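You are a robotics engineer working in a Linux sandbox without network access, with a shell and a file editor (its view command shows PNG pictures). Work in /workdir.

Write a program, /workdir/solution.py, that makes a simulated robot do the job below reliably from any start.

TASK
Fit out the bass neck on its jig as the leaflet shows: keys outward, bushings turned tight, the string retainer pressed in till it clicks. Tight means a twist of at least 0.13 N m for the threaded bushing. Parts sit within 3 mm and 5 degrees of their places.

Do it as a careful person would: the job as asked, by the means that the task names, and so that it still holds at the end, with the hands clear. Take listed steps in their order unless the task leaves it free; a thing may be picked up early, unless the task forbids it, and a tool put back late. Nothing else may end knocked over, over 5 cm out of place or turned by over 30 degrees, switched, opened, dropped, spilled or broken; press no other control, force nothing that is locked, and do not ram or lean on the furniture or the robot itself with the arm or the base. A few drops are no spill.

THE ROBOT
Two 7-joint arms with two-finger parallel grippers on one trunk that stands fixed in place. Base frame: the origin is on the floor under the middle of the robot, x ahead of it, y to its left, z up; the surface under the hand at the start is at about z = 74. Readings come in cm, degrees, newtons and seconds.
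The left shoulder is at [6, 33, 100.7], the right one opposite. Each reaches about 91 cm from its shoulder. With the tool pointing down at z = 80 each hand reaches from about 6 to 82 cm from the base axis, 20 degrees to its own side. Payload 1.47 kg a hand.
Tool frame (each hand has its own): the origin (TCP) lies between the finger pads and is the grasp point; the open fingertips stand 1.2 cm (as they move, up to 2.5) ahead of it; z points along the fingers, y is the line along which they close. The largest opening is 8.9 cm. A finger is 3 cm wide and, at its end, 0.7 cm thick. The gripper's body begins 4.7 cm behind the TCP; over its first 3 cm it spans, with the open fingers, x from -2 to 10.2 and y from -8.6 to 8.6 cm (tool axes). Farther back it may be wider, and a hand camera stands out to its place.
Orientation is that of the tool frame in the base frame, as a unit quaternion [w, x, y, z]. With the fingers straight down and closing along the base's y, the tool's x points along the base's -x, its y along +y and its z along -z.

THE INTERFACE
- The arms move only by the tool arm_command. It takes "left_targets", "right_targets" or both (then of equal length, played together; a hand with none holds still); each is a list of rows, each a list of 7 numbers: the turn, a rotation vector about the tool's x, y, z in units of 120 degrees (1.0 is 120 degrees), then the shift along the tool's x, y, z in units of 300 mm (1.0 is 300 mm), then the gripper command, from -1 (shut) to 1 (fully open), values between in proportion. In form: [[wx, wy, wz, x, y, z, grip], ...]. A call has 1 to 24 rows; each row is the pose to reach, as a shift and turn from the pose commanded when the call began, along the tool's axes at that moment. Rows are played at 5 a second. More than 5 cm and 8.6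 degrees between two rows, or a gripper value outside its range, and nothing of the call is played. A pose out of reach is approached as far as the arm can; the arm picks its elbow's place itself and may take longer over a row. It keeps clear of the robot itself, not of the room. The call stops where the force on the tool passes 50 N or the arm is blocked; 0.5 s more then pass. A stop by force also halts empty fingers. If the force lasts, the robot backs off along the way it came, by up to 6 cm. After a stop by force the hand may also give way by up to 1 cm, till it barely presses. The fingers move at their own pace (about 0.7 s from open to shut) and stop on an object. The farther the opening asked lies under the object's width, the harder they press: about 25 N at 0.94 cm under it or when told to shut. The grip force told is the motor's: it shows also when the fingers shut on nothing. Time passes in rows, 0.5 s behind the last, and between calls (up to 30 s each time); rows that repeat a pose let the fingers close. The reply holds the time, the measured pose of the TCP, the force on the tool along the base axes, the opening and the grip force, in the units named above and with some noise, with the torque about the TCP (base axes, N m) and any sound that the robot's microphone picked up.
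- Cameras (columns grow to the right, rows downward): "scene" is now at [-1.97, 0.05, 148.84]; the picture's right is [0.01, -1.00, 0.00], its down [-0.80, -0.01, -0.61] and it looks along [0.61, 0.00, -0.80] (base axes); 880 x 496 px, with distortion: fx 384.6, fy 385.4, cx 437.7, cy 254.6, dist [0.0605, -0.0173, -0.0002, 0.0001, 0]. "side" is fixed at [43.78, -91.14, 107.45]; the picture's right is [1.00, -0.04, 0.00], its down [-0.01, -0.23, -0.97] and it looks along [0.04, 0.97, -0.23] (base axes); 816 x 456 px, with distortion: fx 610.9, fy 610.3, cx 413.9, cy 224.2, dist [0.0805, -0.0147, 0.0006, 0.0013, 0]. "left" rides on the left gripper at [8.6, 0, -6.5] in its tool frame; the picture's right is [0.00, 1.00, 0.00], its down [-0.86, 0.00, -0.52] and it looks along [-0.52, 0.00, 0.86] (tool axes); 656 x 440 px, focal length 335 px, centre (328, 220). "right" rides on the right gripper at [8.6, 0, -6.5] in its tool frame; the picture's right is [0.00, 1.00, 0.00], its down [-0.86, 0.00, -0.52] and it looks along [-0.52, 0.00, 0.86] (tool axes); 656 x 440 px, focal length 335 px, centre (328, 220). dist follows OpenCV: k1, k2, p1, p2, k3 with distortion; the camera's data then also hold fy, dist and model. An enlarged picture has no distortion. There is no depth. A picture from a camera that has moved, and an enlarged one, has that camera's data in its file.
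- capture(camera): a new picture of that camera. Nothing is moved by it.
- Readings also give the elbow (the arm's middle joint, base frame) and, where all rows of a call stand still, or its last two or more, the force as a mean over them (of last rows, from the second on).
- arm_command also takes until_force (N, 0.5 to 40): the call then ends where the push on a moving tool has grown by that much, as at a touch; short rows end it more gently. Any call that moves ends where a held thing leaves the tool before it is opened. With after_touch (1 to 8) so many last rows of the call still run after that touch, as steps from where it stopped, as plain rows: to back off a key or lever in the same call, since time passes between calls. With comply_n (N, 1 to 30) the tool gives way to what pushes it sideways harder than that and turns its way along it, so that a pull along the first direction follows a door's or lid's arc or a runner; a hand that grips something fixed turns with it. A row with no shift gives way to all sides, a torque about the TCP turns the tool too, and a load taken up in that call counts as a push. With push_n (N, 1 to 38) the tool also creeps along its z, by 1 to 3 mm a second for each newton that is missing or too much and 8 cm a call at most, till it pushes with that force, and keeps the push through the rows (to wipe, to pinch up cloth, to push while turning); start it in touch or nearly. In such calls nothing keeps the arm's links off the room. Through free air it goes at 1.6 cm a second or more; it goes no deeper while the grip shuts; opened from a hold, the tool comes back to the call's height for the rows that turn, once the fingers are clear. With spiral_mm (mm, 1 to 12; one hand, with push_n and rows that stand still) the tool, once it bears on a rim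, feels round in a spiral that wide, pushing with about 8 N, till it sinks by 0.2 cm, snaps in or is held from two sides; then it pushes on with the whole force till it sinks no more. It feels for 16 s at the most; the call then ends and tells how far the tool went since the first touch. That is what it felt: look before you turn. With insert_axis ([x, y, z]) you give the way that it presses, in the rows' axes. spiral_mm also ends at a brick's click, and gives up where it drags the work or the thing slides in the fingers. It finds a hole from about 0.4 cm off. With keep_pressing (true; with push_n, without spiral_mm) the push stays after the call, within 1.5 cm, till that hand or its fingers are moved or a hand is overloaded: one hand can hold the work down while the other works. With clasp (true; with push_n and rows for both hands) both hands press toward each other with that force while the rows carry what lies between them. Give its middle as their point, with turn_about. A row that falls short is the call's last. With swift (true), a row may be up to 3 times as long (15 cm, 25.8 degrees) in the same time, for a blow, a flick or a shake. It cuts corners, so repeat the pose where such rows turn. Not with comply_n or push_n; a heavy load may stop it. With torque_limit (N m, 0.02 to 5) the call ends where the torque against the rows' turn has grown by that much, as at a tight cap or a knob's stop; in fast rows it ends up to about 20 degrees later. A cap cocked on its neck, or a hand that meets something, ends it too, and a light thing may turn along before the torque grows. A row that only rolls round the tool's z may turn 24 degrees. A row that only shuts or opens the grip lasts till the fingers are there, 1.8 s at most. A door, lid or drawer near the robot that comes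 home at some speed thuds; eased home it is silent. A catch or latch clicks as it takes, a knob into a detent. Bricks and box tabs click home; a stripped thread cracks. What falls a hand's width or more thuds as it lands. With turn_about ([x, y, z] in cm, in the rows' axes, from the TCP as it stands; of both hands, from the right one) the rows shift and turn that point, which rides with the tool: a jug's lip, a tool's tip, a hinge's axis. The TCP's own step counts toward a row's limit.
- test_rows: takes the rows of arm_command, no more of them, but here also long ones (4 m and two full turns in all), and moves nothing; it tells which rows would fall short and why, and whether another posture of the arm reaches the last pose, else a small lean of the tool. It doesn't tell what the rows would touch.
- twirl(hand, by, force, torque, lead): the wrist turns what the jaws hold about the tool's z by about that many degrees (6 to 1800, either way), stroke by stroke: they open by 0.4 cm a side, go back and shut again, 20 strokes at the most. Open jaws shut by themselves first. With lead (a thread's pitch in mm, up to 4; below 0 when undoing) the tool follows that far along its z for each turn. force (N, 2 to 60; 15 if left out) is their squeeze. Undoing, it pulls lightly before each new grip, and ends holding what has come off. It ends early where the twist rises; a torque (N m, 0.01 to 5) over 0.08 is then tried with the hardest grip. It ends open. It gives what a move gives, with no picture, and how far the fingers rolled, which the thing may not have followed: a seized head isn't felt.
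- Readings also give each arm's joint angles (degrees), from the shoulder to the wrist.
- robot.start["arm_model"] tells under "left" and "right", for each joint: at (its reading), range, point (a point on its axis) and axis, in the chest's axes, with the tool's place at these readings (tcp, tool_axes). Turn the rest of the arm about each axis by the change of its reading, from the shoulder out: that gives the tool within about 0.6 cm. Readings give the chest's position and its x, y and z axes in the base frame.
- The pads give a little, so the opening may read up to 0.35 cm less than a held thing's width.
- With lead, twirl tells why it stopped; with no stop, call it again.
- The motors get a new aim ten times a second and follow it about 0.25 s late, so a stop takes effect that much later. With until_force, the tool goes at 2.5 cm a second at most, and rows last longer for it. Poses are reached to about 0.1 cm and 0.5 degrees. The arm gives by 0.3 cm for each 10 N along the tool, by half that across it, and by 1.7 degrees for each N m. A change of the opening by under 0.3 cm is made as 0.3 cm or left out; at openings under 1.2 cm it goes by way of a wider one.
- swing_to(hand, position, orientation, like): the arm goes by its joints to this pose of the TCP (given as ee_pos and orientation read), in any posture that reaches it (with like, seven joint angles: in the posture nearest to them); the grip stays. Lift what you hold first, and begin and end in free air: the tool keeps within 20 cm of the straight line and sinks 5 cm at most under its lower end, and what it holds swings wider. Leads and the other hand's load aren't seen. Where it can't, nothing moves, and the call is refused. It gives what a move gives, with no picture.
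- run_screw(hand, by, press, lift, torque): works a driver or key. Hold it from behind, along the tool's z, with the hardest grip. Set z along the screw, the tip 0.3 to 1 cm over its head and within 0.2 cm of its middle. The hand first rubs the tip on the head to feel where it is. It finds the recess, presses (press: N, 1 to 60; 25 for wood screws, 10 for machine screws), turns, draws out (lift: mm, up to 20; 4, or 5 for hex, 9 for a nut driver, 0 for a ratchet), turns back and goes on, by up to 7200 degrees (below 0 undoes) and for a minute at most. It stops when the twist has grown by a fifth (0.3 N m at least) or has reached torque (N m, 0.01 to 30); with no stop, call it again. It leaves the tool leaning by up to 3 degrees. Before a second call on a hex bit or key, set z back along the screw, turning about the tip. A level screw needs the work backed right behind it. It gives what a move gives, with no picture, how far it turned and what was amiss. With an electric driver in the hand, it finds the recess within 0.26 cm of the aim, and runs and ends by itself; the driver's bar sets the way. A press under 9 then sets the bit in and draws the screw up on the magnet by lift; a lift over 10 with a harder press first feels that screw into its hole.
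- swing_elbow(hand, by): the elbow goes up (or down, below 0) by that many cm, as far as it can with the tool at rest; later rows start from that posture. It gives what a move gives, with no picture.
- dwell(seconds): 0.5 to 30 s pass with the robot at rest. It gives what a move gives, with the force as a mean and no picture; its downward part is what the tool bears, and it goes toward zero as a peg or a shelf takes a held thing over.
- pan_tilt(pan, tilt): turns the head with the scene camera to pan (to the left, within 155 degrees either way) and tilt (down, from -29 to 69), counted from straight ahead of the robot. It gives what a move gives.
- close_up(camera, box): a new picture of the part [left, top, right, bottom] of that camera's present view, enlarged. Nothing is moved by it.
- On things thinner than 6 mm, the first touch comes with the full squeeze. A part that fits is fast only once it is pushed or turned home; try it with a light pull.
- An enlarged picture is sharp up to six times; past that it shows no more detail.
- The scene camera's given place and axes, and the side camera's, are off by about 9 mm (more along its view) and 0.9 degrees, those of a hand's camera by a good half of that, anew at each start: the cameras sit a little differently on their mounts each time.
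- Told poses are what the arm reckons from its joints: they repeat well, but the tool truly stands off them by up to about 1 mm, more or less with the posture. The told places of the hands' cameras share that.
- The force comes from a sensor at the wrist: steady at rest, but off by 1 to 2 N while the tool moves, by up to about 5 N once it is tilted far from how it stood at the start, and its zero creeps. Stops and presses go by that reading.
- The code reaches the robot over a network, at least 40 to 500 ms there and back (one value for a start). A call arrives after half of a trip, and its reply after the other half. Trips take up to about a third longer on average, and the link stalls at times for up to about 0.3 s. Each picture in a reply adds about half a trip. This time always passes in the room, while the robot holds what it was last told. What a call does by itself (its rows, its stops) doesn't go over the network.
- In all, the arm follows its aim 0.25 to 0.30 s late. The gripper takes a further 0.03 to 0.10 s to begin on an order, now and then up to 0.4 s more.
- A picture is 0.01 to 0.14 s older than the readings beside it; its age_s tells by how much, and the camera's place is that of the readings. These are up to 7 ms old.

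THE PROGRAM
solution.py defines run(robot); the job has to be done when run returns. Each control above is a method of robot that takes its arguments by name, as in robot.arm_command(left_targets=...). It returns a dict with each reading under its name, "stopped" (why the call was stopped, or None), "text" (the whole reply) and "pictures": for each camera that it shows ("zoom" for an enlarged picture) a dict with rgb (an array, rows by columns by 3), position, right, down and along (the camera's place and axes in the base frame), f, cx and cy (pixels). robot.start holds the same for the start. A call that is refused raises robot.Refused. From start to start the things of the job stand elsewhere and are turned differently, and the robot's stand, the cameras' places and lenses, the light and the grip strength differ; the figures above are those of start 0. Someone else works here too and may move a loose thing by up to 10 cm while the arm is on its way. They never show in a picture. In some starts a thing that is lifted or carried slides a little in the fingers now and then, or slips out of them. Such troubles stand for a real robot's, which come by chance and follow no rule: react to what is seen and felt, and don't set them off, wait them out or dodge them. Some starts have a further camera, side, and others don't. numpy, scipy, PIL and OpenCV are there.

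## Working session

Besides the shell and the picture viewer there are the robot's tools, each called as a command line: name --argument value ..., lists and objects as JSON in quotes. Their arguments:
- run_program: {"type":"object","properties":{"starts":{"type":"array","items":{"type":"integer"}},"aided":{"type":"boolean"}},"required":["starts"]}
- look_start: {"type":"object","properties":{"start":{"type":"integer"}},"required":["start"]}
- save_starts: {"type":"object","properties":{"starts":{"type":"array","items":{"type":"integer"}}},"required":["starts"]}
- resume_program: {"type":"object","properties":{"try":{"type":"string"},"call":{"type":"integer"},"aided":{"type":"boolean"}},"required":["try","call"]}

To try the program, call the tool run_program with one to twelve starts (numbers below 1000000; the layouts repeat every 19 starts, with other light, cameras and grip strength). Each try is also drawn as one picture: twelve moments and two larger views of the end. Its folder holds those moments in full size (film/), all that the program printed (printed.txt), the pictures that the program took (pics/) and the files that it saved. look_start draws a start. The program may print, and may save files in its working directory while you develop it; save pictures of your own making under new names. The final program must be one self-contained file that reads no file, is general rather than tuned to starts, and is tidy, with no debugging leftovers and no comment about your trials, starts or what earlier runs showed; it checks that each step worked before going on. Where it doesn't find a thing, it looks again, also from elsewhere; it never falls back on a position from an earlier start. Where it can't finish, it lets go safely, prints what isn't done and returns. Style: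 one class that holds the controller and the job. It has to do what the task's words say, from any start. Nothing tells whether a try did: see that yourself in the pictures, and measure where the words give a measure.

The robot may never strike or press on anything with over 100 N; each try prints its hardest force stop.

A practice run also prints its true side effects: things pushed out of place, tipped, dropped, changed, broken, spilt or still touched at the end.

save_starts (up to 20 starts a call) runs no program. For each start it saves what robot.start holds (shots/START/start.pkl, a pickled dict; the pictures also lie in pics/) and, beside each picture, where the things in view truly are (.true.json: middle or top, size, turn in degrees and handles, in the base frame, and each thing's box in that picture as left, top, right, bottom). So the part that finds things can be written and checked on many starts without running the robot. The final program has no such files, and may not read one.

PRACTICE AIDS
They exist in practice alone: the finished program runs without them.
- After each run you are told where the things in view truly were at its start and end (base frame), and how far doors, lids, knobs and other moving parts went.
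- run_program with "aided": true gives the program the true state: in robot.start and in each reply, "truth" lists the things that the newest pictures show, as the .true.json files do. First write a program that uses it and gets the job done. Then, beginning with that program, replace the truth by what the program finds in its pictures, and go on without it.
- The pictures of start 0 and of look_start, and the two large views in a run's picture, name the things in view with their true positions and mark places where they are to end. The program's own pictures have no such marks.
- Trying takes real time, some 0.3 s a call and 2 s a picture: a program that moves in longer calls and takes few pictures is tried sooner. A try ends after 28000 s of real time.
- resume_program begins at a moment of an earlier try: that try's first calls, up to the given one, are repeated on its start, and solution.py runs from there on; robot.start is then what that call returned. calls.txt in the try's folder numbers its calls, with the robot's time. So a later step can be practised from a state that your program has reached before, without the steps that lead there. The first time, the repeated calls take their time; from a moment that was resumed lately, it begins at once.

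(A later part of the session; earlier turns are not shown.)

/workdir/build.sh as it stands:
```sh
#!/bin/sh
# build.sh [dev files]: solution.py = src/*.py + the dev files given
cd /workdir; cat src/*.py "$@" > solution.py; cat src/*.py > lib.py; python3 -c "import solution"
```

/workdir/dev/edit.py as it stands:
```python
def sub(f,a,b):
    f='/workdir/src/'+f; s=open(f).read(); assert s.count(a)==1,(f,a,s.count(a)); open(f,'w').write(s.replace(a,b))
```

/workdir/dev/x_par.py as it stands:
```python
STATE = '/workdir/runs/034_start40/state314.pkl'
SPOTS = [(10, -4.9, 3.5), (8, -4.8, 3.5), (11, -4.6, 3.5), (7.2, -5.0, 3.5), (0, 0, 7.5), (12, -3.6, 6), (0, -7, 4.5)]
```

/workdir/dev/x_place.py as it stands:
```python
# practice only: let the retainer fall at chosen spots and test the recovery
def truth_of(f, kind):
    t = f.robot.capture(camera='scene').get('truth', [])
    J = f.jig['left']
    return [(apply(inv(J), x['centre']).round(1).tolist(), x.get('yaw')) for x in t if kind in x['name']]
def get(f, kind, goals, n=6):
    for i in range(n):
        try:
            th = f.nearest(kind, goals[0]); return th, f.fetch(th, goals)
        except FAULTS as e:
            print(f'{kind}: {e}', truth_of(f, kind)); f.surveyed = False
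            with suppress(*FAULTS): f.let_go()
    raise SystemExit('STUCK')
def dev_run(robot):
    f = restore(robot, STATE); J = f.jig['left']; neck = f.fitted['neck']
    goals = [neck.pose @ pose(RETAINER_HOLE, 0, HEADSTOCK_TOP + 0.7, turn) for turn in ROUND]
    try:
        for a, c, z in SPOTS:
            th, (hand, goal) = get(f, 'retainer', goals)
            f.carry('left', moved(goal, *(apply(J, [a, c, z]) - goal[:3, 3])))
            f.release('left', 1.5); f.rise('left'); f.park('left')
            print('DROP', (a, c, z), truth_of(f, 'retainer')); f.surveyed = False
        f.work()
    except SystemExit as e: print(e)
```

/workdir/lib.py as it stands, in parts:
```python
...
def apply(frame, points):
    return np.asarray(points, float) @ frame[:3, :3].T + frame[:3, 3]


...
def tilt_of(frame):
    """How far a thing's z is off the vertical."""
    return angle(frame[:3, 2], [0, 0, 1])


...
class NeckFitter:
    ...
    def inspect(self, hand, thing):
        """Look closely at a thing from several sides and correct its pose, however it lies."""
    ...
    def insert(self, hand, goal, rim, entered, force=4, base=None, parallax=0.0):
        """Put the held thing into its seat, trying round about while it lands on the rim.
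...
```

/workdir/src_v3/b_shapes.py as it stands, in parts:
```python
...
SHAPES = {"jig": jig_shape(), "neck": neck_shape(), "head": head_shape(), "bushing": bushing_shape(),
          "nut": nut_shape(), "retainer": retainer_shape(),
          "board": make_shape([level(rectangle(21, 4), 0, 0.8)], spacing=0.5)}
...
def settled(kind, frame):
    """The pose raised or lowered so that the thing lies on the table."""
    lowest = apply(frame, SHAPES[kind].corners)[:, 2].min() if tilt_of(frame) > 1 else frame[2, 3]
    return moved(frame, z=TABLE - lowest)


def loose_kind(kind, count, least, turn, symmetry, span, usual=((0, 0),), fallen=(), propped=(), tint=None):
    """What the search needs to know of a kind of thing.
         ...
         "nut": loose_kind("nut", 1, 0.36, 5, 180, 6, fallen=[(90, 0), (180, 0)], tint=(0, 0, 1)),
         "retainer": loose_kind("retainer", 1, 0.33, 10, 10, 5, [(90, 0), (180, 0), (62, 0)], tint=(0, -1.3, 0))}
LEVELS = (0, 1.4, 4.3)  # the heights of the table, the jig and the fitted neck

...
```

```bash
cd /workdir; python3 - <<'E'
import sys; sys.path.insert(0,'dev')
from edit import sub
import inspect; print(inspect.getsource(sub))
E
for d in runs/03[2-8]_*; do t=$(grep -v -e '^The neck is fitted' -e '^$' $d/printed.txt 2>/dev/null | cut -c1-90 | tr '\n' '|' | cut -c1-260); [ -n "$t" ] && echo "$d: $t"; done
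```

```text
def sub(f,a,b):
    f='/workdir/src/'+f; s=open(f).read(); assert s.count(a)==1,(f,a,s.count(a)); open(f,'w').write(s.replace(a,b))

runs/032_start25: real 820s The neck is fitted out.|
runs/032_start26: real 977s The neck is fitted out.|
runs/033_start27: real 1970s head 1: the head has moved|head 2: the head is not properly in the fingers|The |
runs/033_start28: real 1168s The neck is fitted out.|
runs/033_start29: real 1065s The neck is fitted out.|
runs/033_start30: real 1183s head 2: the head has moved|The neck is fitted out.|
runs/033_start31: real 1177s The neck is fitted out.|
runs/033_start32: real 1151s head 3: the head has moved|The neck is fitted out.|
runs/033_start33: real 1196s head 4: the head is not properly in the fingers|The neck is fitted out.|
runs/033_start34: real 1197s bushing 3: the bushing is not properly in the fingers|The neck is fitted out.|
runs/033_start35: real 1149s bushing 3: the bushing is not properly in the fingers|The neck is fitted out.|
runs/033_start36: real 1131s The neck is fitted out.|
runs/033_start37: real 1144s bushing 1: the bushing is not properly in the fingers|The neck is fitted out.|
runs/033_start38: real 1671s head 3: the head has moved|bushing 3: the bushing is not properly in the finger|
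runs/034_start39: real 1186s The neck is fitted out.|
runs/034_start40: real 1206s The neck is fitted out.|
runs/034_start41: real 1248s head 1: the head has moved|The neck is fitted out.|
runs/034_start42: real 1195s The neck is fitted out.|
runs/034_start43: real 1241s The neck is fitted out.|
runs/034_start44: real 1187s The neck is fitted out.|
runs/034_start45: real 1364s The neck is fitted out.|
runs/034_start46: real 1211s head 4: the head has moved|The neck is fitted out.|
runs/034_start47: real 1172s The neck is fitted out.|
runs/034_start48: real 1506s head 3: the head is not properly in the fingers|bushing 4: the bushing did not |
runs/034_start49: real 1208s The neck is fitted out.|
runs/034_start50: real 1349s retainer: the retainer is not properly in the fingers|The neck is fitted out.|
runs/035_start48: real 220s |
runs/036_start40: real 81s The neck is fitted out.|
runs/037_start51: retainer: the retainer has moved|
runs/037_start52: head 2: the head has moved|retainer: the retainer is not properly in the fingers|
runs/037_start53: head 3: the head has moved|retainer: the retainer is not where it was seen|
runs/037_start58: bushing 3: the bushing has moved|
runs/037_start60: retainer: the retainer is not properly in the fingers|
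runs/037_start61: bushing 4: the bushing has moved|
runs/038_start63: neck: the neck has moved|bushing 4: the bushing has moved|
runs/038_start66: neck: the neck is not properly in the fingers|
runs/038_start68: head 2: the head has moved|retainer: the retainer is not properly in the fingers|retainer: the retainer is not where it was seen|
runs/038_start69: head 4: the head is not properly in the fingers|retainer: the retainer is not properly in the fingers|retainer: no retainer was found|retainer: no retainer was found|retainer: the retainer is not where it was seen|retainer: no retainer was found|retainer: the 
runs/038_start70: head 2: the head has moved|
runs/038_start72: bushing 1: the bushing is not properly in the fingers|bushing 1: the bushing could not be handed over|bushing 1: the bushing is not properly in the fingers|bushing 1: the bushing could not be handed over|bushing 1: the bushing could not be handed over|bushing 
runs/038_start74: head 4: the head has moved|retainer: the retainer is not properly in the fingers|retainer: neither hand can get at the retainer|retainer: neither hand can get at the retainer|retainer: neither hand can get at the retainer|retainer: neither hand can get at the 
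```

```bash
cd /workdir; ls runs/038_start69 | head; head -c 1500 runs/038_start69/calls.txt; echo; grep -n -i -E "leaves|left the|slip|thud|lost" runs/038_start69/calls.txt | head; tail -n 3 runs/037_start52/calls.txt | cut -c1-300
```

```text
calls.txt
film
film.png
pics
printed.txt
solution.py
1 2.3 s swing_to
2 7.0 s swing_to
3 7.3 s capture
4 11.9 s swing_to
5 12.2 s close_up
6 14.3 s swing_to
7 14.6 s close_up
8 17.4 s swing_to
9 17.6 s close_up
10 20.8 s swing_to
11 21.0 s close_up
12 22.7 s swing_to
13 23.0 s close_up
14 26.8 s swing_to
15 30.3 s swing_to
16 30.6 s close_up
17 32.5 s swing_to
18 32.8 s close_up
19 35.5 s swing_to
20 35.8 s close_up
21 39.0 s swing_to
22 39.2 s close_up
23 41.0 s swing_to
24 41.3 s close_up
25 45.1 s swing_to
26 49.0 s swing_to
27 49.2 s capture
28 51.3 s swing_to
29 51.6 s capture
30 53.6 s swing_to
31 53.9 s capture
32 58.0 s swing_to
33 61.4 s swing_to
34 61.7 s capture
35 64.0 s swing_to
36 64.3 s capture
37 85.1 s swing_to
38 88.4 s swing_to
39 88.7 s close_up
40 92.0 s swing_to
41 92.3 s close_up
42 100.5 s swing_to
43 101.9 s arm_command
44 102.2 s close_up
45 105.1 s arm_command
46 106.7 s arm_command
47 108.6 s arm_command
48 114.3 s arm_command
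49 115.8 s arm_command
50 116.0 s close_up
51 117.6 s arm_command
52 119.6 s arm_command
53 121.1 s arm_command
54 122.6 s arm_command
55 125.3 s swing_to
56 125.6 s close_up
57 129.4 s swing_to
58 129.7 s close_up
59 136.0 s swing_to
60 137.4 s arm_command
61 137.7 s close_up
62 140.6 s arm_command
63 142.0 s arm_command
64 143.5 s arm_command
65 146.4 s arm_command
66 146.7 s close_up
67 148.2 s arm_command
68 150.1 s arm_command
69 151.6 s arm_command
70 153.1 s arm_command
71 156.1 s swing_to
72 156.4 s close_up
73 160.3 s swing_to
74 160.6 s close_up
75 165.3 s swing_to
76
414 1373.5 s arm_command
415 1374.8 s arm_command
416 1377.7 s swing_to
```

```bash
cd /workdir; grep -v fit_loosely runs/034_start50/log.txt | awk '/== fit_retainer/{c++} c==1' | cut -c1-230 | head -60; echo ======; ls runs | grep 039; grep -v fit_loosely runs/039_start69/log.txt | cut -c1-230 | head -30
```

```text
== fit_retainer () call 332
   plan retainer give right w 0.4 o 1.4 lean 0 roll 0 to [ 55.06 -19.3   74.4 ] tilt 180 0.1s
#333 1312s move<rise arm_c l n=2  [61.21  9.   87.97] yaw -180.0 tilt 0.0 w 0.00 F [0.6, 0.4, 0.5] q [16, 30, 9, 91, -5, 60, 27] M [-0.07, 0.09, 0.02] 
#334 1315s swing<park<travel swing l n=0  [ 32.    44.99 101.99] yaw 120.2 tilt 0.3 w 0.00 F [0.7, 0.4, 0.4] q [-24, -39, -1, 142, 0, 77, -84] M [-0.06, 0.11, 0.0] 
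#335 1319s swing<travel<look_from swing r n=0  [ 51.01 -19.26  88.89] yaw -180.0 tilt 31.1 w 2.72 F [0.2, -1.1, 0.6] q [11, -5, 3, 148, -45, 10, 57] M [0.18, 0.0, 0.09] 
#337 1323s swing<travel<look_from swing r n=0  [ 55.08 -16.19  87.88] yaw -90.1 tilt 0.3 w 2.72 F [0.2, -0.8, 0.6] q [19, 15, 0, 114, 0, 52, -71] M [0.13, -0.01, -0.03] 
   best inspect retainer [336, 338] sup 0.79 ev 14 [ 55.09 -19.24  74.8 ] yaw -168.6 tilt 90 d [ -0.04   0.06  -0.4  120.46 -13.6  120.46]
   plan retainer move right w 1.6 o 2.6 lean 0 roll 0 to [46.24  2.08 74.8 ] tilt 90 0.6s
#339 1327s swing<travel<take swing r n=0  [ 55.04 -19.26  88.  ] yaw -168.6 tilt 0.1 w 2.72 F [0.2, -0.9, 0.5] q [16, 13, 0, 116, 0, 51, 4] M [0.15, -0.02, -0.03] 
#340 1328s move<travel arm_c r n=3  [ 55.16 -19.26  80.89] yaw -168.6 tilt 0.2 w 2.72 F [0.2, -0.9, 0.6] q [16, 20, 0, 119, 0, 41, 4] M [0.16, -0.01, -0.03] 
   fit take retainer [341] sup 1.00 ev 6 [ 55.22 -19.15  74.8 ] yaw -168.5 tilt 90 d [ 0.   -0.06 -0.14 -0.19  0.    0.  ]
#342 1332s move<take arm_c r n=3 {'until_force': 5} [ 55.27 -19.08  76.85] yaw -168.6 tilt 0.1 w 2.72 F [0.2, -0.8, 0.7] q [16, 26, 0, 119, 0, 36, 4] M [0.14, -0.01, -0.03] 
#343 1333s grip<take arm_c r n=2  [ 55.27 -19.08  76.86] yaw -168.6 tilt 0.1 w 1.59 F [0.4, -0.7, 0.5] q [16, 26, 0, 119, 0, 36, 4] M [0.13, 0.01, -0.03] 
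#344 1335s move<take arm_c r n=3  [ 55.26 -19.08  78.1 ] yaw -168.6 tilt 0.1 w 1.59 F [0.4, -0.9, 0.3] q [16, 24, 0, 119, 0, 37, 4] M [0.16, 0.01, -0.03] 
#345 1338s move<carry arm_c r n=14  [46.18  2.04 78.67] yaw -135.1 tilt 0.3 w 1.59 F [0.4, -0.6, 0.5] q [31, 27, 11, 113, -8, 41, 2] M [0.11, 0.0, -0.03] 
#346 1340s move<lower arm_c r n=2  [46.22  2.06 78.33] yaw -135.1 tilt 0.3 w 1.59 F [0.3, -0.7, 0.4] q [31, 28, 11, 113, -8, 40, 2] M [0.11, -0.01, -0.03] 
#347 1342s move<lower arm_c r n=9 {'until_force': 4} [46.22  2.1  76.85] yaw -135.1 tilt 0.3 w 1.59 F [0.4, -0.7, 0.7] q [31, 29, 10, 113, -8, 38, 2] M [0.14, -0.02, -0.03] stopped in row 9 (right hand): TOUCH
   -> lower -0.041
#348 1344s grip<release arm_c r n=2  [46.22  2.1  76.85] yaw -135.1 tilt 0.3 w 2.56 F [0.2, -0.8, 0.6] q [31, 29, 10, 113, -8, 38, 2] M [0.14, -0.01, -0.02] 
#349 1345s move<rise arm_c r n=4  [46.17  2.11 88.06] yaw -135.1 tilt 0.2 w 2.56 F [0.3, -0.7, 0.3] q [30, 18, 13, 109, -5, 54, 0] M [0.13, -0.01, -0.03] 
   plan retainer give right w 0.4 o 1.6 lean 0 roll 0 to [46.24  2.08 74.8 ] tilt 90 0.0s
#350 1348s swing<travel<look_from swing r n=0  [42.2   2.06 89.26] yaw 180.0 tilt 31.2 w 2.56 F [-0.1, -1.0, 0.7] q [46, 3, 4, 133, -49, 32, 89] M [0.18, -0.03, 0.09] 
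#352 1352s swing<travel<look_from swing r n=0  [46.22  5.23 88.32] yaw -90.0 tilt 0.1 w 2.56 F [0.3, -0.9, 0.3] q [42, 21, 2, 104, -1, 55, -46] M [0.14, 0.0, -0.03] 
   best inspect retainer [351, 353] sup 0.88 ev 19 [45.42  2.64 74.8 ] yaw -134.5 tilt 90 d [ 0.   -0.98  0.18 -0.48  0.    0.  ]
   plan retainer give right w 0.4 o 1.6 lean 0 roll 0 to [45.42  2.64 74.8 ] tilt 90 0.0s
#354 1355s swing<travel<take swing r n=0  [47.09  4.29 87.95] yaw -134.6 tilt 0.2 w 2.56 F [0.3, -0.7, 0.6] q [43, 21, -1, 104, 0, 55, -3] M [0.12, -0.01, -0.03] 
#355 1357s move<travel arm_c r n=3  [47.02  4.38 80.84] yaw -134.5 tilt 0.2 w 1.56 F [0.0, -0.7, 0.6] q [43, 28, -1, 108, 0, 45, -3] M [0.13, -0.04, -0.03] 
   fit take retainer [356] sup 0.94 ev 10 [45.36  2.76 74.8 ] yaw -134.6 tilt 90 d [ 0.   -0.13 -0.04  0.05  0.   -0.  ]
#357 1360s move<take arm_c r n=3 {'until_force': 5} [46.99  4.53 76.78] yaw -134.5 tilt 0.2 w 1.56 F [0.5, -0.9, 0.6] q [43, 32, 0, 108, 0, 40, -3] M [0.15, 0.02, -0.02] 
#358 1362s grip<take arm_c r n=2  [46.99  4.52 76.79] yaw -134.5 tilt 0.2 w 0.40 F [0.5, -0.8, 0.5] q [43, 32, 0, 108, 0, 40, -3] M [0.15, 0.02, -0.02] 
#359 1363s move<take arm_c r n=3  [47.01  4.51 78.03] yaw -134.5 tilt 0.2 w 0.40 F [0.4, -0.7, 0.5] q [43, 31, 0, 108, 0, 41, -3] M [0.13, 0.01, -0.02] 
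#360 1366s move<carry arm_c r n=7  [52.96  1.65 84.98] yaw -134.5 tilt 0.2 w 0.40 F [0.3, -0.7, 0.5] q [38, 29, -1, 98, 0, 53, -9] M [0.12, 0.0, -0.02] 
#361 1370s move<carry arm_c r n=24  [51.66 -2.   83.18] yaw 119.7 tilt 35.3 w 0.00 F [0.0, -0.4, 0.7] q [28, 30, -7, 104, 45, 61, 55] M [0.01, -0.05, -0.07] stopped in row 22 (right hand): the held thing left the tool
     {'heard': 'thud'}
retainer: the retainer is not properly in the fingers
#362 1372s grip<release arm_c r n=2  [51.65 -2.04 83.17] yaw 119.9 tilt 35.3 w 1.00 F [-0.3, -0.3, 0.5] q [28, 30, -7, 104, 45, 62, 54] M [0.0, -0.07, -0.08] 
#363 1374s move<rise arm_c r n=3  [51.57 -2.06 87.97] yaw 119.8 tilt 35.2 w 1.00 F [-0.1, -0.4, 0.4] q [28, 25, -7, 103, 42, 66, 58] M [0.03, -0.05, -0.07] 
======
039_start69grep: runs/039_start69/log.txt: No such file or directory
```

```bash
cd /workdir; python3 - <<'E'
import re
for r in ('037_start52','037_start60','038_start68','038_start69','038_start74','037_start55'):
    L=[l.split() for l in open(f'runs/{r}/calls.txt')]
    i=max(k for k,l in enumerate(L) if l[3]=='twirl')
    s=''.join({'swing_to':'S','arm_command':'a','close_up':'z','capture':'C','twirl':'T'}[l[3]] for l in L[i:i+110])
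    print(r,i+1,s)
E
```

```text
037_start52 290 TzaSSzSzSazaaaaaaaaSSzSzSazaaaazaaaaaaaaazaaaaazaSSzSzSazaaaaaaSSCSCSCSSCSCSSzSzSazaaaaaaaaSSzSzSazaaaaaaSzaza
037_start60 300 TzaSzSzSazaaaazaaaaaaaaazaSSzSzSSazaaaaaaSCSCSCSSCSCSzSzSazaaaaaaSzazaaaaSzaazaaaaaaaaaS
038_start68 310 TzaSzSzSazaaaazaaazaaaaaaaaazaSSzSzSazaaaaaSSCSCSCSSCSCSSzSzSzSCSCSCSSCSCSzSzSazaaaaaaSzazaaaaSzaazaaaaaaaaaS
038_start69 326 TzaSzSzSazaaaazaaaaaaaaazaSSzSzSazaaaaaaaaSzSzSazaaaaaaaSzazaaaaSzaaaSCSCSCSSCSCSCSCSSCSCSCSSzSzSzSzSzSzSzSzSz
038_start74 318 TzaSzSzSazaaaaaaaaSzSzSazaaaazaaaaaaaaazaSSzSzSazaaaaaaSzazaaaaSaaSCSCSCSSCSCSzSzSSCSCSCSSCSCSzSzSSCSCSCSSCSCS
037_start55 357 TzaSzSzSazaaaaaaaaSzSzSazaaaazaaaaaaaaazaSSzSzSazaaaaaaSzazaaaaSzazaaaaaaaaaS
```

```bash
cd /workdir; python3 - <<'E'
import sys; sys.path.insert(0,'dev')
from edit import sub
sub('b_shapes.py','''    lowest = apply(frame, SHAPES[kind].corners)[:, 2].min() if tilt_of(frame) > 1 else frame[2, 3]
''','''    corners = SHAPES[kind].corners
    lowest = apply(frame, corners)[:, 2].min() if tilt_of(frame) > 1 else frame[2, 3] + min(0, corners[:, 2].min())
''')
sub('b_shapes.py','''"retainer": loose_kind("retainer", 1, 0.33, 10, 10, 5, [(90, 0), (180, 0), (62, 0)], tint=(0, -1.3, 0))}''',
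'''"retainer": loose_kind("retainer", 1, 0.33, 10, 10, 5, [(90, 0), (180, 0), (62, 0)],
                                propped=[(0, 0)], tint=(0, -1.3, 0))}''')
E
./build.sh dev/log.py dev/x_place.py dev/x_par.py; python3 /tmp/d.py 2>&1 | grep -v '^ ' | cut -c1-150 | tail -n 22; cat dev/x_drop.py dev/s1.py
```

```text
0.0 [np.float64(0.5), np.float64(0.59), np.float64(1.08)] 130.76935788863875
0.0 [np.float64(0.5), np.float64(0.59), np.float64(1.08)] 145.77112388955925
0.0 [np.float64(0.5), np.float64(0.59), np.float64(1.08)] None
0.0 [np.float64(0.5), np.float64(0.59), np.float64(1.08)] None
0.21 [np.float64(0.5), np.float64(0.59), np.float64(1.08)] None
namespace(use='fit', width=1.6, opening=2.6, cost=-0.5, hold=array([[ 0.  ,  1.  , -0.  ,  0.  ],
3.55 [np.float64(0.5), np.float64(0.59), np.float64(1.08)] 121.1316740134427
3.48 [np.float64(0.5), np.float64(0.58), np.float64(1.08)] 136.13339757472068
3.6 [np.float64(0.5), np.float64(0.58), np.float64(1.07)] None
3.8 [np.float64(0.5), np.float64(0.58), np.float64(1.07)] None
3.89 [np.float64(0.5), np.float64(0.58), np.float64(1.07)] None
3.72 [np.float64(0.5), np.float64(0.58), np.float64(1.07)] None
namespace(use='fit', width=1.6, opening=2.6, cost=-0.5, hold=array([[ 1.  , -0.  , -0.  ,  0.  ],
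---
[np.float64(104.61572759786361), np.float64(149.61988260749706), None, np.float64(-120.3705047788941), np.float64(-75.37067902346453), np.float64(-30.
[[-0.    1.    0.   51.29]
+++


namespace(use='fit', width=1.6, opening=2.6, cost=-0.5, hold=array([[ 1.  , -0.  , -0.  ,  0.  ],
namespace(use='fit', width=1.6, opening=2.6, cost=-0.5, hold=array([[ 1.  , -0.  , -0.  ,  0.  ],
121.1316740134427 [ 26.31   5.63   0.   146.75  -1.85  28.12 121.13] [ 26.48  -9.12   0.   142.21  -1.19  47.41 120.48]
# practice only: open the fingers in mid carry to test the recovery
START = int(os.getcwd().split('start')[-1]) if 'start' in os.getcwd() else 0
RNG = np.random.default_rng(START + SEED)
PLAN = {k: [n, RNG.uniform(*r)] for k, (n, r) in SCHEDULE(START).items()}
_carry, _call2 = NeckFitter.carry, NeckFitter.call
DEV.drop = None
def carry(self, hand, goal):
    k = self.held[hand].thing.kind
    if k in PLAN and sys._getframe(1).f_code.co_name not in ('put_down',):
        PLAN[k][0] -= 1
        if PLAN[k][0] == 0:
            DEV.drop = PLAN[k][1]; PLAN[k] = [AGAIN, RNG.uniform(*SCHEDULE(START)[k][1])]
    return _carry(self, hand, goal)
def call2(self, control, **a):
    if DEV.drop and control == 'arm_command':
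        key = [k for k in a if k.endswith('_targets')][0]; h = key[:-8]; rows = a[key]
        k = min(len(rows) - 1, int(DEV.drop * len(rows))); DEV.drop = None
        g = 2 * (self.width(h) + 1.6) / WIDE_OPEN - 1
        rows = [r[:6] + [g if i >= k - 1 else r[6]] for i, r in enumerate(rows[:k + 1])]
        _call2(self, control, **{key: rows})
        kind = self.held[h].thing.kind
        _call2(self, control, **{key: [[0, 0, 0, 0, 0, -0.1, g]] * 2})
        r = _call2(self, control, **{key: [[0, 0, 0, 0, 0, 0, -1]] * 2})
        self.aim[h] = self.tool(h)
        t = self.robot.capture(camera='scene').get('truth', [])
        print('   DROPPED', kind, 'at', self.tool(h)[:3, 3], [(x['name'][:6], x['centre'], x.get('yaw'), x.get('tilt')) for x in t if kind in x['name']])
        return dict(r, stopped='the held thing left the tool')
    return _call2(self, control, **a)
NeckFitter.carry, NeckFitter.call = carry, call2
_steps = NeckFitter.steps
NeckFitter.steps = lambda self: {k: v for k, v in _steps(self).items() if k not in SKIP}
if 'neck' in SKIP:
    _steps2 = NeckFitter.steps
    NeckFitter.steps = lambda self: {**_steps2(self), 'check': lambda: (self.check_seated(*(f'head {n}' for n in range(1, 5))), self.fitted['jig'])[1]}
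SEED = 200
def SCHEDULE(s):
    d = dict(bushing=(2, (.5, 1)), nut=(1, (.4, 1)), retainer=(1 + s % 2, (.4, 1)))
    if s % 2: d['neck'] = (1, (.4, 1))
    return d
SKIP = ()
AGAIN = 100
```

resume_program --try "034_start40" --call 314 --aided true

```text
start 40: the program ran to its end; ended at 2301 s after 464 calls; force stops 0; side effects: none; picture: runs/041_start40/film.png
truly, at the start (base frame, cm): machine head middle [38.9, 27.5, 76.4], turned 72.0 degrees; machine head middle [38.8, 17.1, 76.4], turned -132.0 degrees; machine head middle [40.3, 37.7, 76.4], turned 179.0 degrees; machine head middle [43.9, 3.1, 76.4], turned -79.0 degrees; bass neck middle [67.3, 5.9, 75.0], turned 100.0 degrees; bone nut middle [32.2, 16.1, 74.6], turned -2.0 degrees; threaded bushing middle [32.9, -0.7, 74.8], turned 110.0 degrees; threaded bushing middle [42.8, -3.5, 75.7], turned -110.0 degrees; threaded bushing middle [36.6, -17.6, 74.8], turned -109.0 degrees; threaded bushing middle [32.0, 10.2, 74.8], turned 80.0 degrees; string retainer middle [37.2, 5.0, 74.8], turned 154.0 degrees; bushing board middle [41.6, -11.3, 74.9], turned -91.0 degrees; power plug middle [53.7, -34.1, 74.5], turned 90.0 degrees; power lead middle [42.5, -36.2, 74.2]; power plug middle [53.7, -38.3, 74.5], turned 90.0 degrees; burnt valve middle [40.8, 64.0, 79.2], turned -90.0 degrees
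truly, at the end (base frame, cm): machine head middle [55.9, 28.5, 77.6], turned 89.0 degrees; machine head middle [46.7, 28.6, 77.6], turned -91.0 degrees; machine head middle [55.9, 23.5, 77.6], turned 90.0 degrees; machine head middle [46.7, 23.6, 77.6], turned -91.0 degrees; bass neck middle [51.2, 7.8, 77.6], turned -90.0 degrees; bone nut middle [51.1, 18.9, 78.7], turned 90.0 degrees; threaded bushing middle [48.8, 28.5, 78.0], turned 125.0 degrees; threaded bushing middle [53.8, 23.5, 78.0], turned -114.0 degrees; threaded bushing middle [48.8, 23.5, 78.0], turned -114.0 degrees; threaded bushing middle [53.8, 28.5, 78.0], turned 65.0 degrees; string retainer middle [51.3, 21.1, 78.1], turned 45.0 degrees; patch lead middle [42.3, -44.7, 74.3]; power lead middle [42.5, -53.4, 74.2]; burnt valve middle [40.8, 64.0, 79.2], turned -90.0 degrees; power lead middle [42.5, -36.2, 74.2]; valve holder middle [40.8, 64.0, 74.9], turned -90.0 degrees
real 1142s 1.0], -134.0)]|DROP (0, 0, 7.5) [([-0.0, -0.1, 5.0], -132.0)]|retainer: the retainer is not where it was seen [([-0.0, -0.1, 5.0], -132.0)]|DROP (12, -3.6, 6) [([12.3, -3.5, 2.2], -135.0)]|retainer: the retainer is not where it was seen [([12.3, -3.5, 2.2], -135.0)]|DROP (0, -7, 4.5) [([-0.0, -7.0, 1.0], -150.0)]|retainer: the retainer could not be gripped and was raked out|The neck is fitted out.
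```

```bash
cd /workdir; grep -E '^(DROP|retainer|The|Not|   plan|   things|Trace|   best inspect|== surv)' runs/041_start40/log.txt | cut -c1-200
```

```text
   plan retainer give right w 0.4 o 1.4 lean 0 roll 0 to [37.45  4.98 74.4 ] tilt 180 0.2s
   best inspect retainer [318, 320] sup 0.80 ev 15 [37.67  4.76 74.8 ] yaw -25.9 tilt 90 d [ -0.17  -0.27  -0.4   29.69 -86.4   29.69]
   plan retainer give right w 0.4 o 1.6 lean 0 roll 0 to [37.67  4.76 74.8 ] tilt 90 0.0s
DROP (10, -4.9, 3.5) [([10.0, -4.8, 1.0], -158.0)]
== survey () call 344
   things [('board', [41.5, -11.3], 89), ('retainer', [46.6, 16.4], -127)]
   plan retainer nip left w 2.1 o 2.9 lean 0 roll -0 to [36.28  2.09 74.8 ] tilt 90 12.5s
   best inspect retainer [358, 360] sup 0.67 ev 4 [46.55 16.12 75.6 ] yaw 6.1 tilt 0 d [ -0.8    0.12   0.28 -99.31 -43.5   99.31]
   plan retainer fit left w 1.6 o 2.6 lean 0 roll 0 to [51.29 21.18 78.71] tilt 0 0.3s
DROP (8, -4.8, 3.5) [([8.0, -4.8, 1.0], -150.0)]
== survey () call 372
   things [('board', [41.5, -11.3], 89), ('retainer', [41.2, -18.8], 87)]
   plan retainer move left w 2.0 o 2.5 lean 0 roll -0 to [36.28  2.09 74.8 ] tilt 90 0.4s
   best inspect retainer [386, 388] sup 0.32 ev -3 [ 41.49 -19.86  74.88] yaw 5.8 tilt 62 d [ -0.08  -0.35  -1.04  79.18 -23.15 -19.74]
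retainer: the retainer is not where it was seen [([8.0, -4.8, 1.0], -150.0)]
== survey () call 390
   best inspect retainer [414, 416] sup 0.93 ev 10 [46.51 18.19 75.6 ] yaw 0.6 tilt 0 d [ 0.04  0.04  0.01  0.13 -0.39  3.02]
   things [('board', [41.5, -11.3], 89), ('retainer', [46.5, 18.2], 1)]
   plan retainer fit left w 1.6 o 2.1 lean 0 roll 0 to [51.29 21.18 78.71] tilt 0 0.3s
   best inspect retainer [418, 420] sup 0.90 ev 9 [46.49 18.19 75.6 ] yaw -0.9 tilt 0 d [-0.02  0.    0.    0.    0.   -1.42]
   plan retainer fit left w 1.6 o 2.1 lean 0 roll 0 to [51.29 21.18 78.71] tilt 0 0.3s
DROP (11, -4.6, 3.5) [([11.0, -4.7, 1.0], -147.0)]
== survey () call 430
   things [('board', [41.5, -11.3], 89), ('retainer', [41.2, -18.8], 87)]
   plan retainer move left w 2.0 o 2.5 lean 0 roll -0 to [36.28  2.09 74.8 ] tilt 90 0.4s
   best inspect retainer [444, 446] sup 0.36 ev -2 [ 41.48 -19.69  74.88] yaw 4.7 tilt 62 d [ -0.08  -0.31  -0.9   80.28 -23.01 -20.02]
retainer: the retainer is not where it was seen [([11.0, -4.7, 1.0], -147.0)]
== survey () call 448
   best inspect retainer [472, 474] sup 0.96 ev 11 [46.58 15.14 75.6 ] yaw 2.3 tilt 0 d [-0.05  0.06  0.04 -2.98 -2.6   6.88]
   things [('board', [41.5, -11.3], 89), ('retainer', [46.6, 15.1], 2)]
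   plan retainer fit left w 1.6 o 2.6 lean 0 roll 0 to [51.29 21.18 78.71] tilt 0 0.3s
   best inspect retainer [476, 478] sup 0.98 ev 11 [46.62 15.12 75.6 ] yaw 2.8 tilt 0 d [ 0.03 -0.01  0.    0.    0.    0.51]
   plan retainer fit left w 1.6 o 2.6 lean 0 roll 0 to [51.29 21.18 78.71] tilt 0 0.3s
DROP (7.2, -5.0, 3.5) [([7.2, -5.1, 1.0], -134.0)]
== survey () call 488
   things [('board', [41.5, -11.3], 89), ('retainer', [46.2, 19.0], 9)]
   plan retainer give right w 0.4 o 1.4 lean 0 roll 0 to [46.24 19.01 74.4 ] tilt 180 0.3s
   best inspect retainer [501, 503] sup 0.95 ev 10 [46.19 18.91 75.6 ] yaw 0.1 tilt 0 d [   0.06   -0.08   -1.2    13.22 -179.51   -0.  ]
   plan retainer fit left w 1.6 o 2.6 lean 0 roll 0 to [51.29 21.18 78.71] tilt 0 0.3s
DROP (0, 0, 7.5) [([-0.0, -0.1, 5.0], -132.0)]
== survey () call 514
   things [('board', [41.5, -11.3], 89), ('retainer', [41.3, -19.6], -6)]
   plan retainer give right w 0.4 o 1.4 lean 0 roll 0 to [ 41.33 -19.59  74.4 ] tilt 180 0.1s
   best inspect retainer [527, 529] sup 0.39 ev -2 [ 41.43 -19.48  74.88] yaw 1.4 tilt 62 d [  -0.09    0.11   -0.48   -7.91 -117.79   -4.76]
retainer: the retainer is not where it was seen [([-0.0, -0.1, 5.0], -132.0)]
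== survey () call 531
   best inspect retainer [556, 558] sup 0.66 ev 4 [51.24 26.16 79.54] yaw -7.4 tilt 11 d [ 0.04  0.04  0.01  0.31  0.93 -4.9 ]
   things [('board', [41.5, -11.3], 89), ('retainer', [51.2, 26.1], -28)]
   plan retainer fit left w 1.6 o 2.6 lean 1 roll -0 to [51.29 21.18 78.71] tilt 0 0.4s
   best inspect retainer [562, 564] sup 1.00 ev 11 [51.23 26.18 79.42] yaw -26.6 tilt 1 d [ 0.01  0.05 -0.   -0.01  0.02  1.14]
   plan retainer fit left w 1.6 o 2.6 lean 1 roll -0 to [51.29 21.18 78.71] tilt 0 0.2s
DROP (12, -3.6, 6) [([12.3, -3.5, 2.2], -135.0)]
== survey () call 576
   things [('board', [41.5, -11.3], 89), ('retainer', [41.3, -19.6], 6)]
   plan retainer give right w 0.4 o 1.4 lean 0 roll 0 to [ 41.31 -19.59  74.4 ] tilt 180 0.1s
   best inspect retainer [601, 603] sup 0.36 ev -3 [ 41.32 -19.63  74.4 ] yaw 22.4 tilt 180 d [ -0.01  -0.05   0.    -0.     0.   -16.58]
retainer: the retainer is not where it was seen [([12.3, -3.5, 2.2], -135.0)]
== survey () call 605
   best inspect retainer [630, 632] sup 0.99 ev 11 [47.76 13.91 76.84] yaw -1.1 tilt 1 d [ 0.04  0.   -0.    0.03  0.07  3.77]
   things [('board', [41.5, -11.3], 89), ('retainer', [47.7, 13.9], -1)]
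   plan retainer move left w 1.6 o 2.6 lean 1 roll -1 to [36.28  2.09 75.6 ] tilt 1 9.9s
   best inspect retainer [636, 638] sup 0.98 ev 11 [47.78 13.94 76.71] yaw -0.8 tilt 1 d [ 0.04  0.06 -0.    0.    0.    0.34]
   plan retainer move left w 1.6 o 2.6 lean 1 roll -1 to [36.28  2.09 75.6 ] tilt 1 9.8s
   plan retainer fit left w 1.6 o 2.6 lean 1 roll -0 to [51.29 21.18 78.71] tilt 0 0.8s
   best inspect retainer [653, 655] sup 1.00 ev 12 [36.34  2.15 75.6 ] yaw 1.9 tilt 0 d [-0.01  0.08 -0.   -0.48  0.63 46.3 ]
   plan retainer fit left w 1.6 o 2.6 lean 0 roll 0 to [51.29 21.18 78.71] tilt 0 1.3s
DROP (0, -7, 4.5) [([-0.0, -7.0, 1.0], -150.0)]
== survey () call 665
   best inspect retainer [689, 691] sup 0.85 ev 7 [44.29 26.21 75.6 ] yaw 0.1 tilt 0 d [ -0.09  -0.01  -0.17  -7.87 176.55   4.96]
   things [('board', [41.5, -11.3], 89), ('retainer', [44.3, 26.2], 0)]
   plan retainer rake left w 0.0 o 0.0 lean 0 roll 0 to [40.79 26.21 75.6 ] tilt 0 62.7s
   best inspect retainer [693, 695] sup 0.55 ev 1 [44.33 26.14 75.6 ] yaw -0.4 tilt 0 d [ 0.03 -0.07  0.    0.    0.   -0.48]
   plan retainer rake left w 0.0 o 0.0 lean 0 roll 0 to [40.76 26.19 75.53] tilt 1 46.3s
retainer: the retainer could not be gripped and was raked out
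== survey () call 704
   things [('board', [41.5, -11.3], 89), ('retainer', [42.7, 26.6], 7)]
   plan retainer give right w 0.4 o 1.4 lean 0 roll 0 to [42.65 26.56 74.4 ] tilt 180 0.3s
   best inspect retainer [717, 719] sup 0.87 ev 17 [42.48 26.38 74.8 ] yaw 177.2 tilt 90 d [   0.19   -0.16   -0.4  -121.93  -10.91 -121.93]
   plan retainer move left w 1.6 o 2.6 lean 0 roll 0 to [36.28  2.09 74.8 ] tilt 90 0.4s
   plan retainer give right w 0.4 o 1.6 lean 0 roll 0 to [36.28  2.09 74.8 ] tilt 90 0.0s
   best inspect retainer [734, 736] sup 0.82 ev 15 [36.29  2.22 74.8 ] yaw 135.0 tilt 90 d [ 0.   -0.1   0.09  0.02  0.   -0.  ]
   plan retainer give right w 0.4 o 1.6 lean 0 roll 0 to [36.29  2.22 74.8 ] tilt 90 0.0s
The neck is fitted out.
```

```bash
cd /workdir
cat > dev/s1.py <<'E'
SEED = 300
def SCHEDULE(s):
    d = dict(bushing=(1 + s % 3, (.5, 1)), nut=(1, (.4, 1)), retainer=(1 + s % 3, (.3, 1)))
    if s % 4 == 1: d['head'] = (1 + s % 3, (.5, 1))
    return d
SKIP = ()
AGAIN = 4
E
./build.sh dev/log.py dev/s1.py dev/x_drop.py
```

```text
(no output)
```

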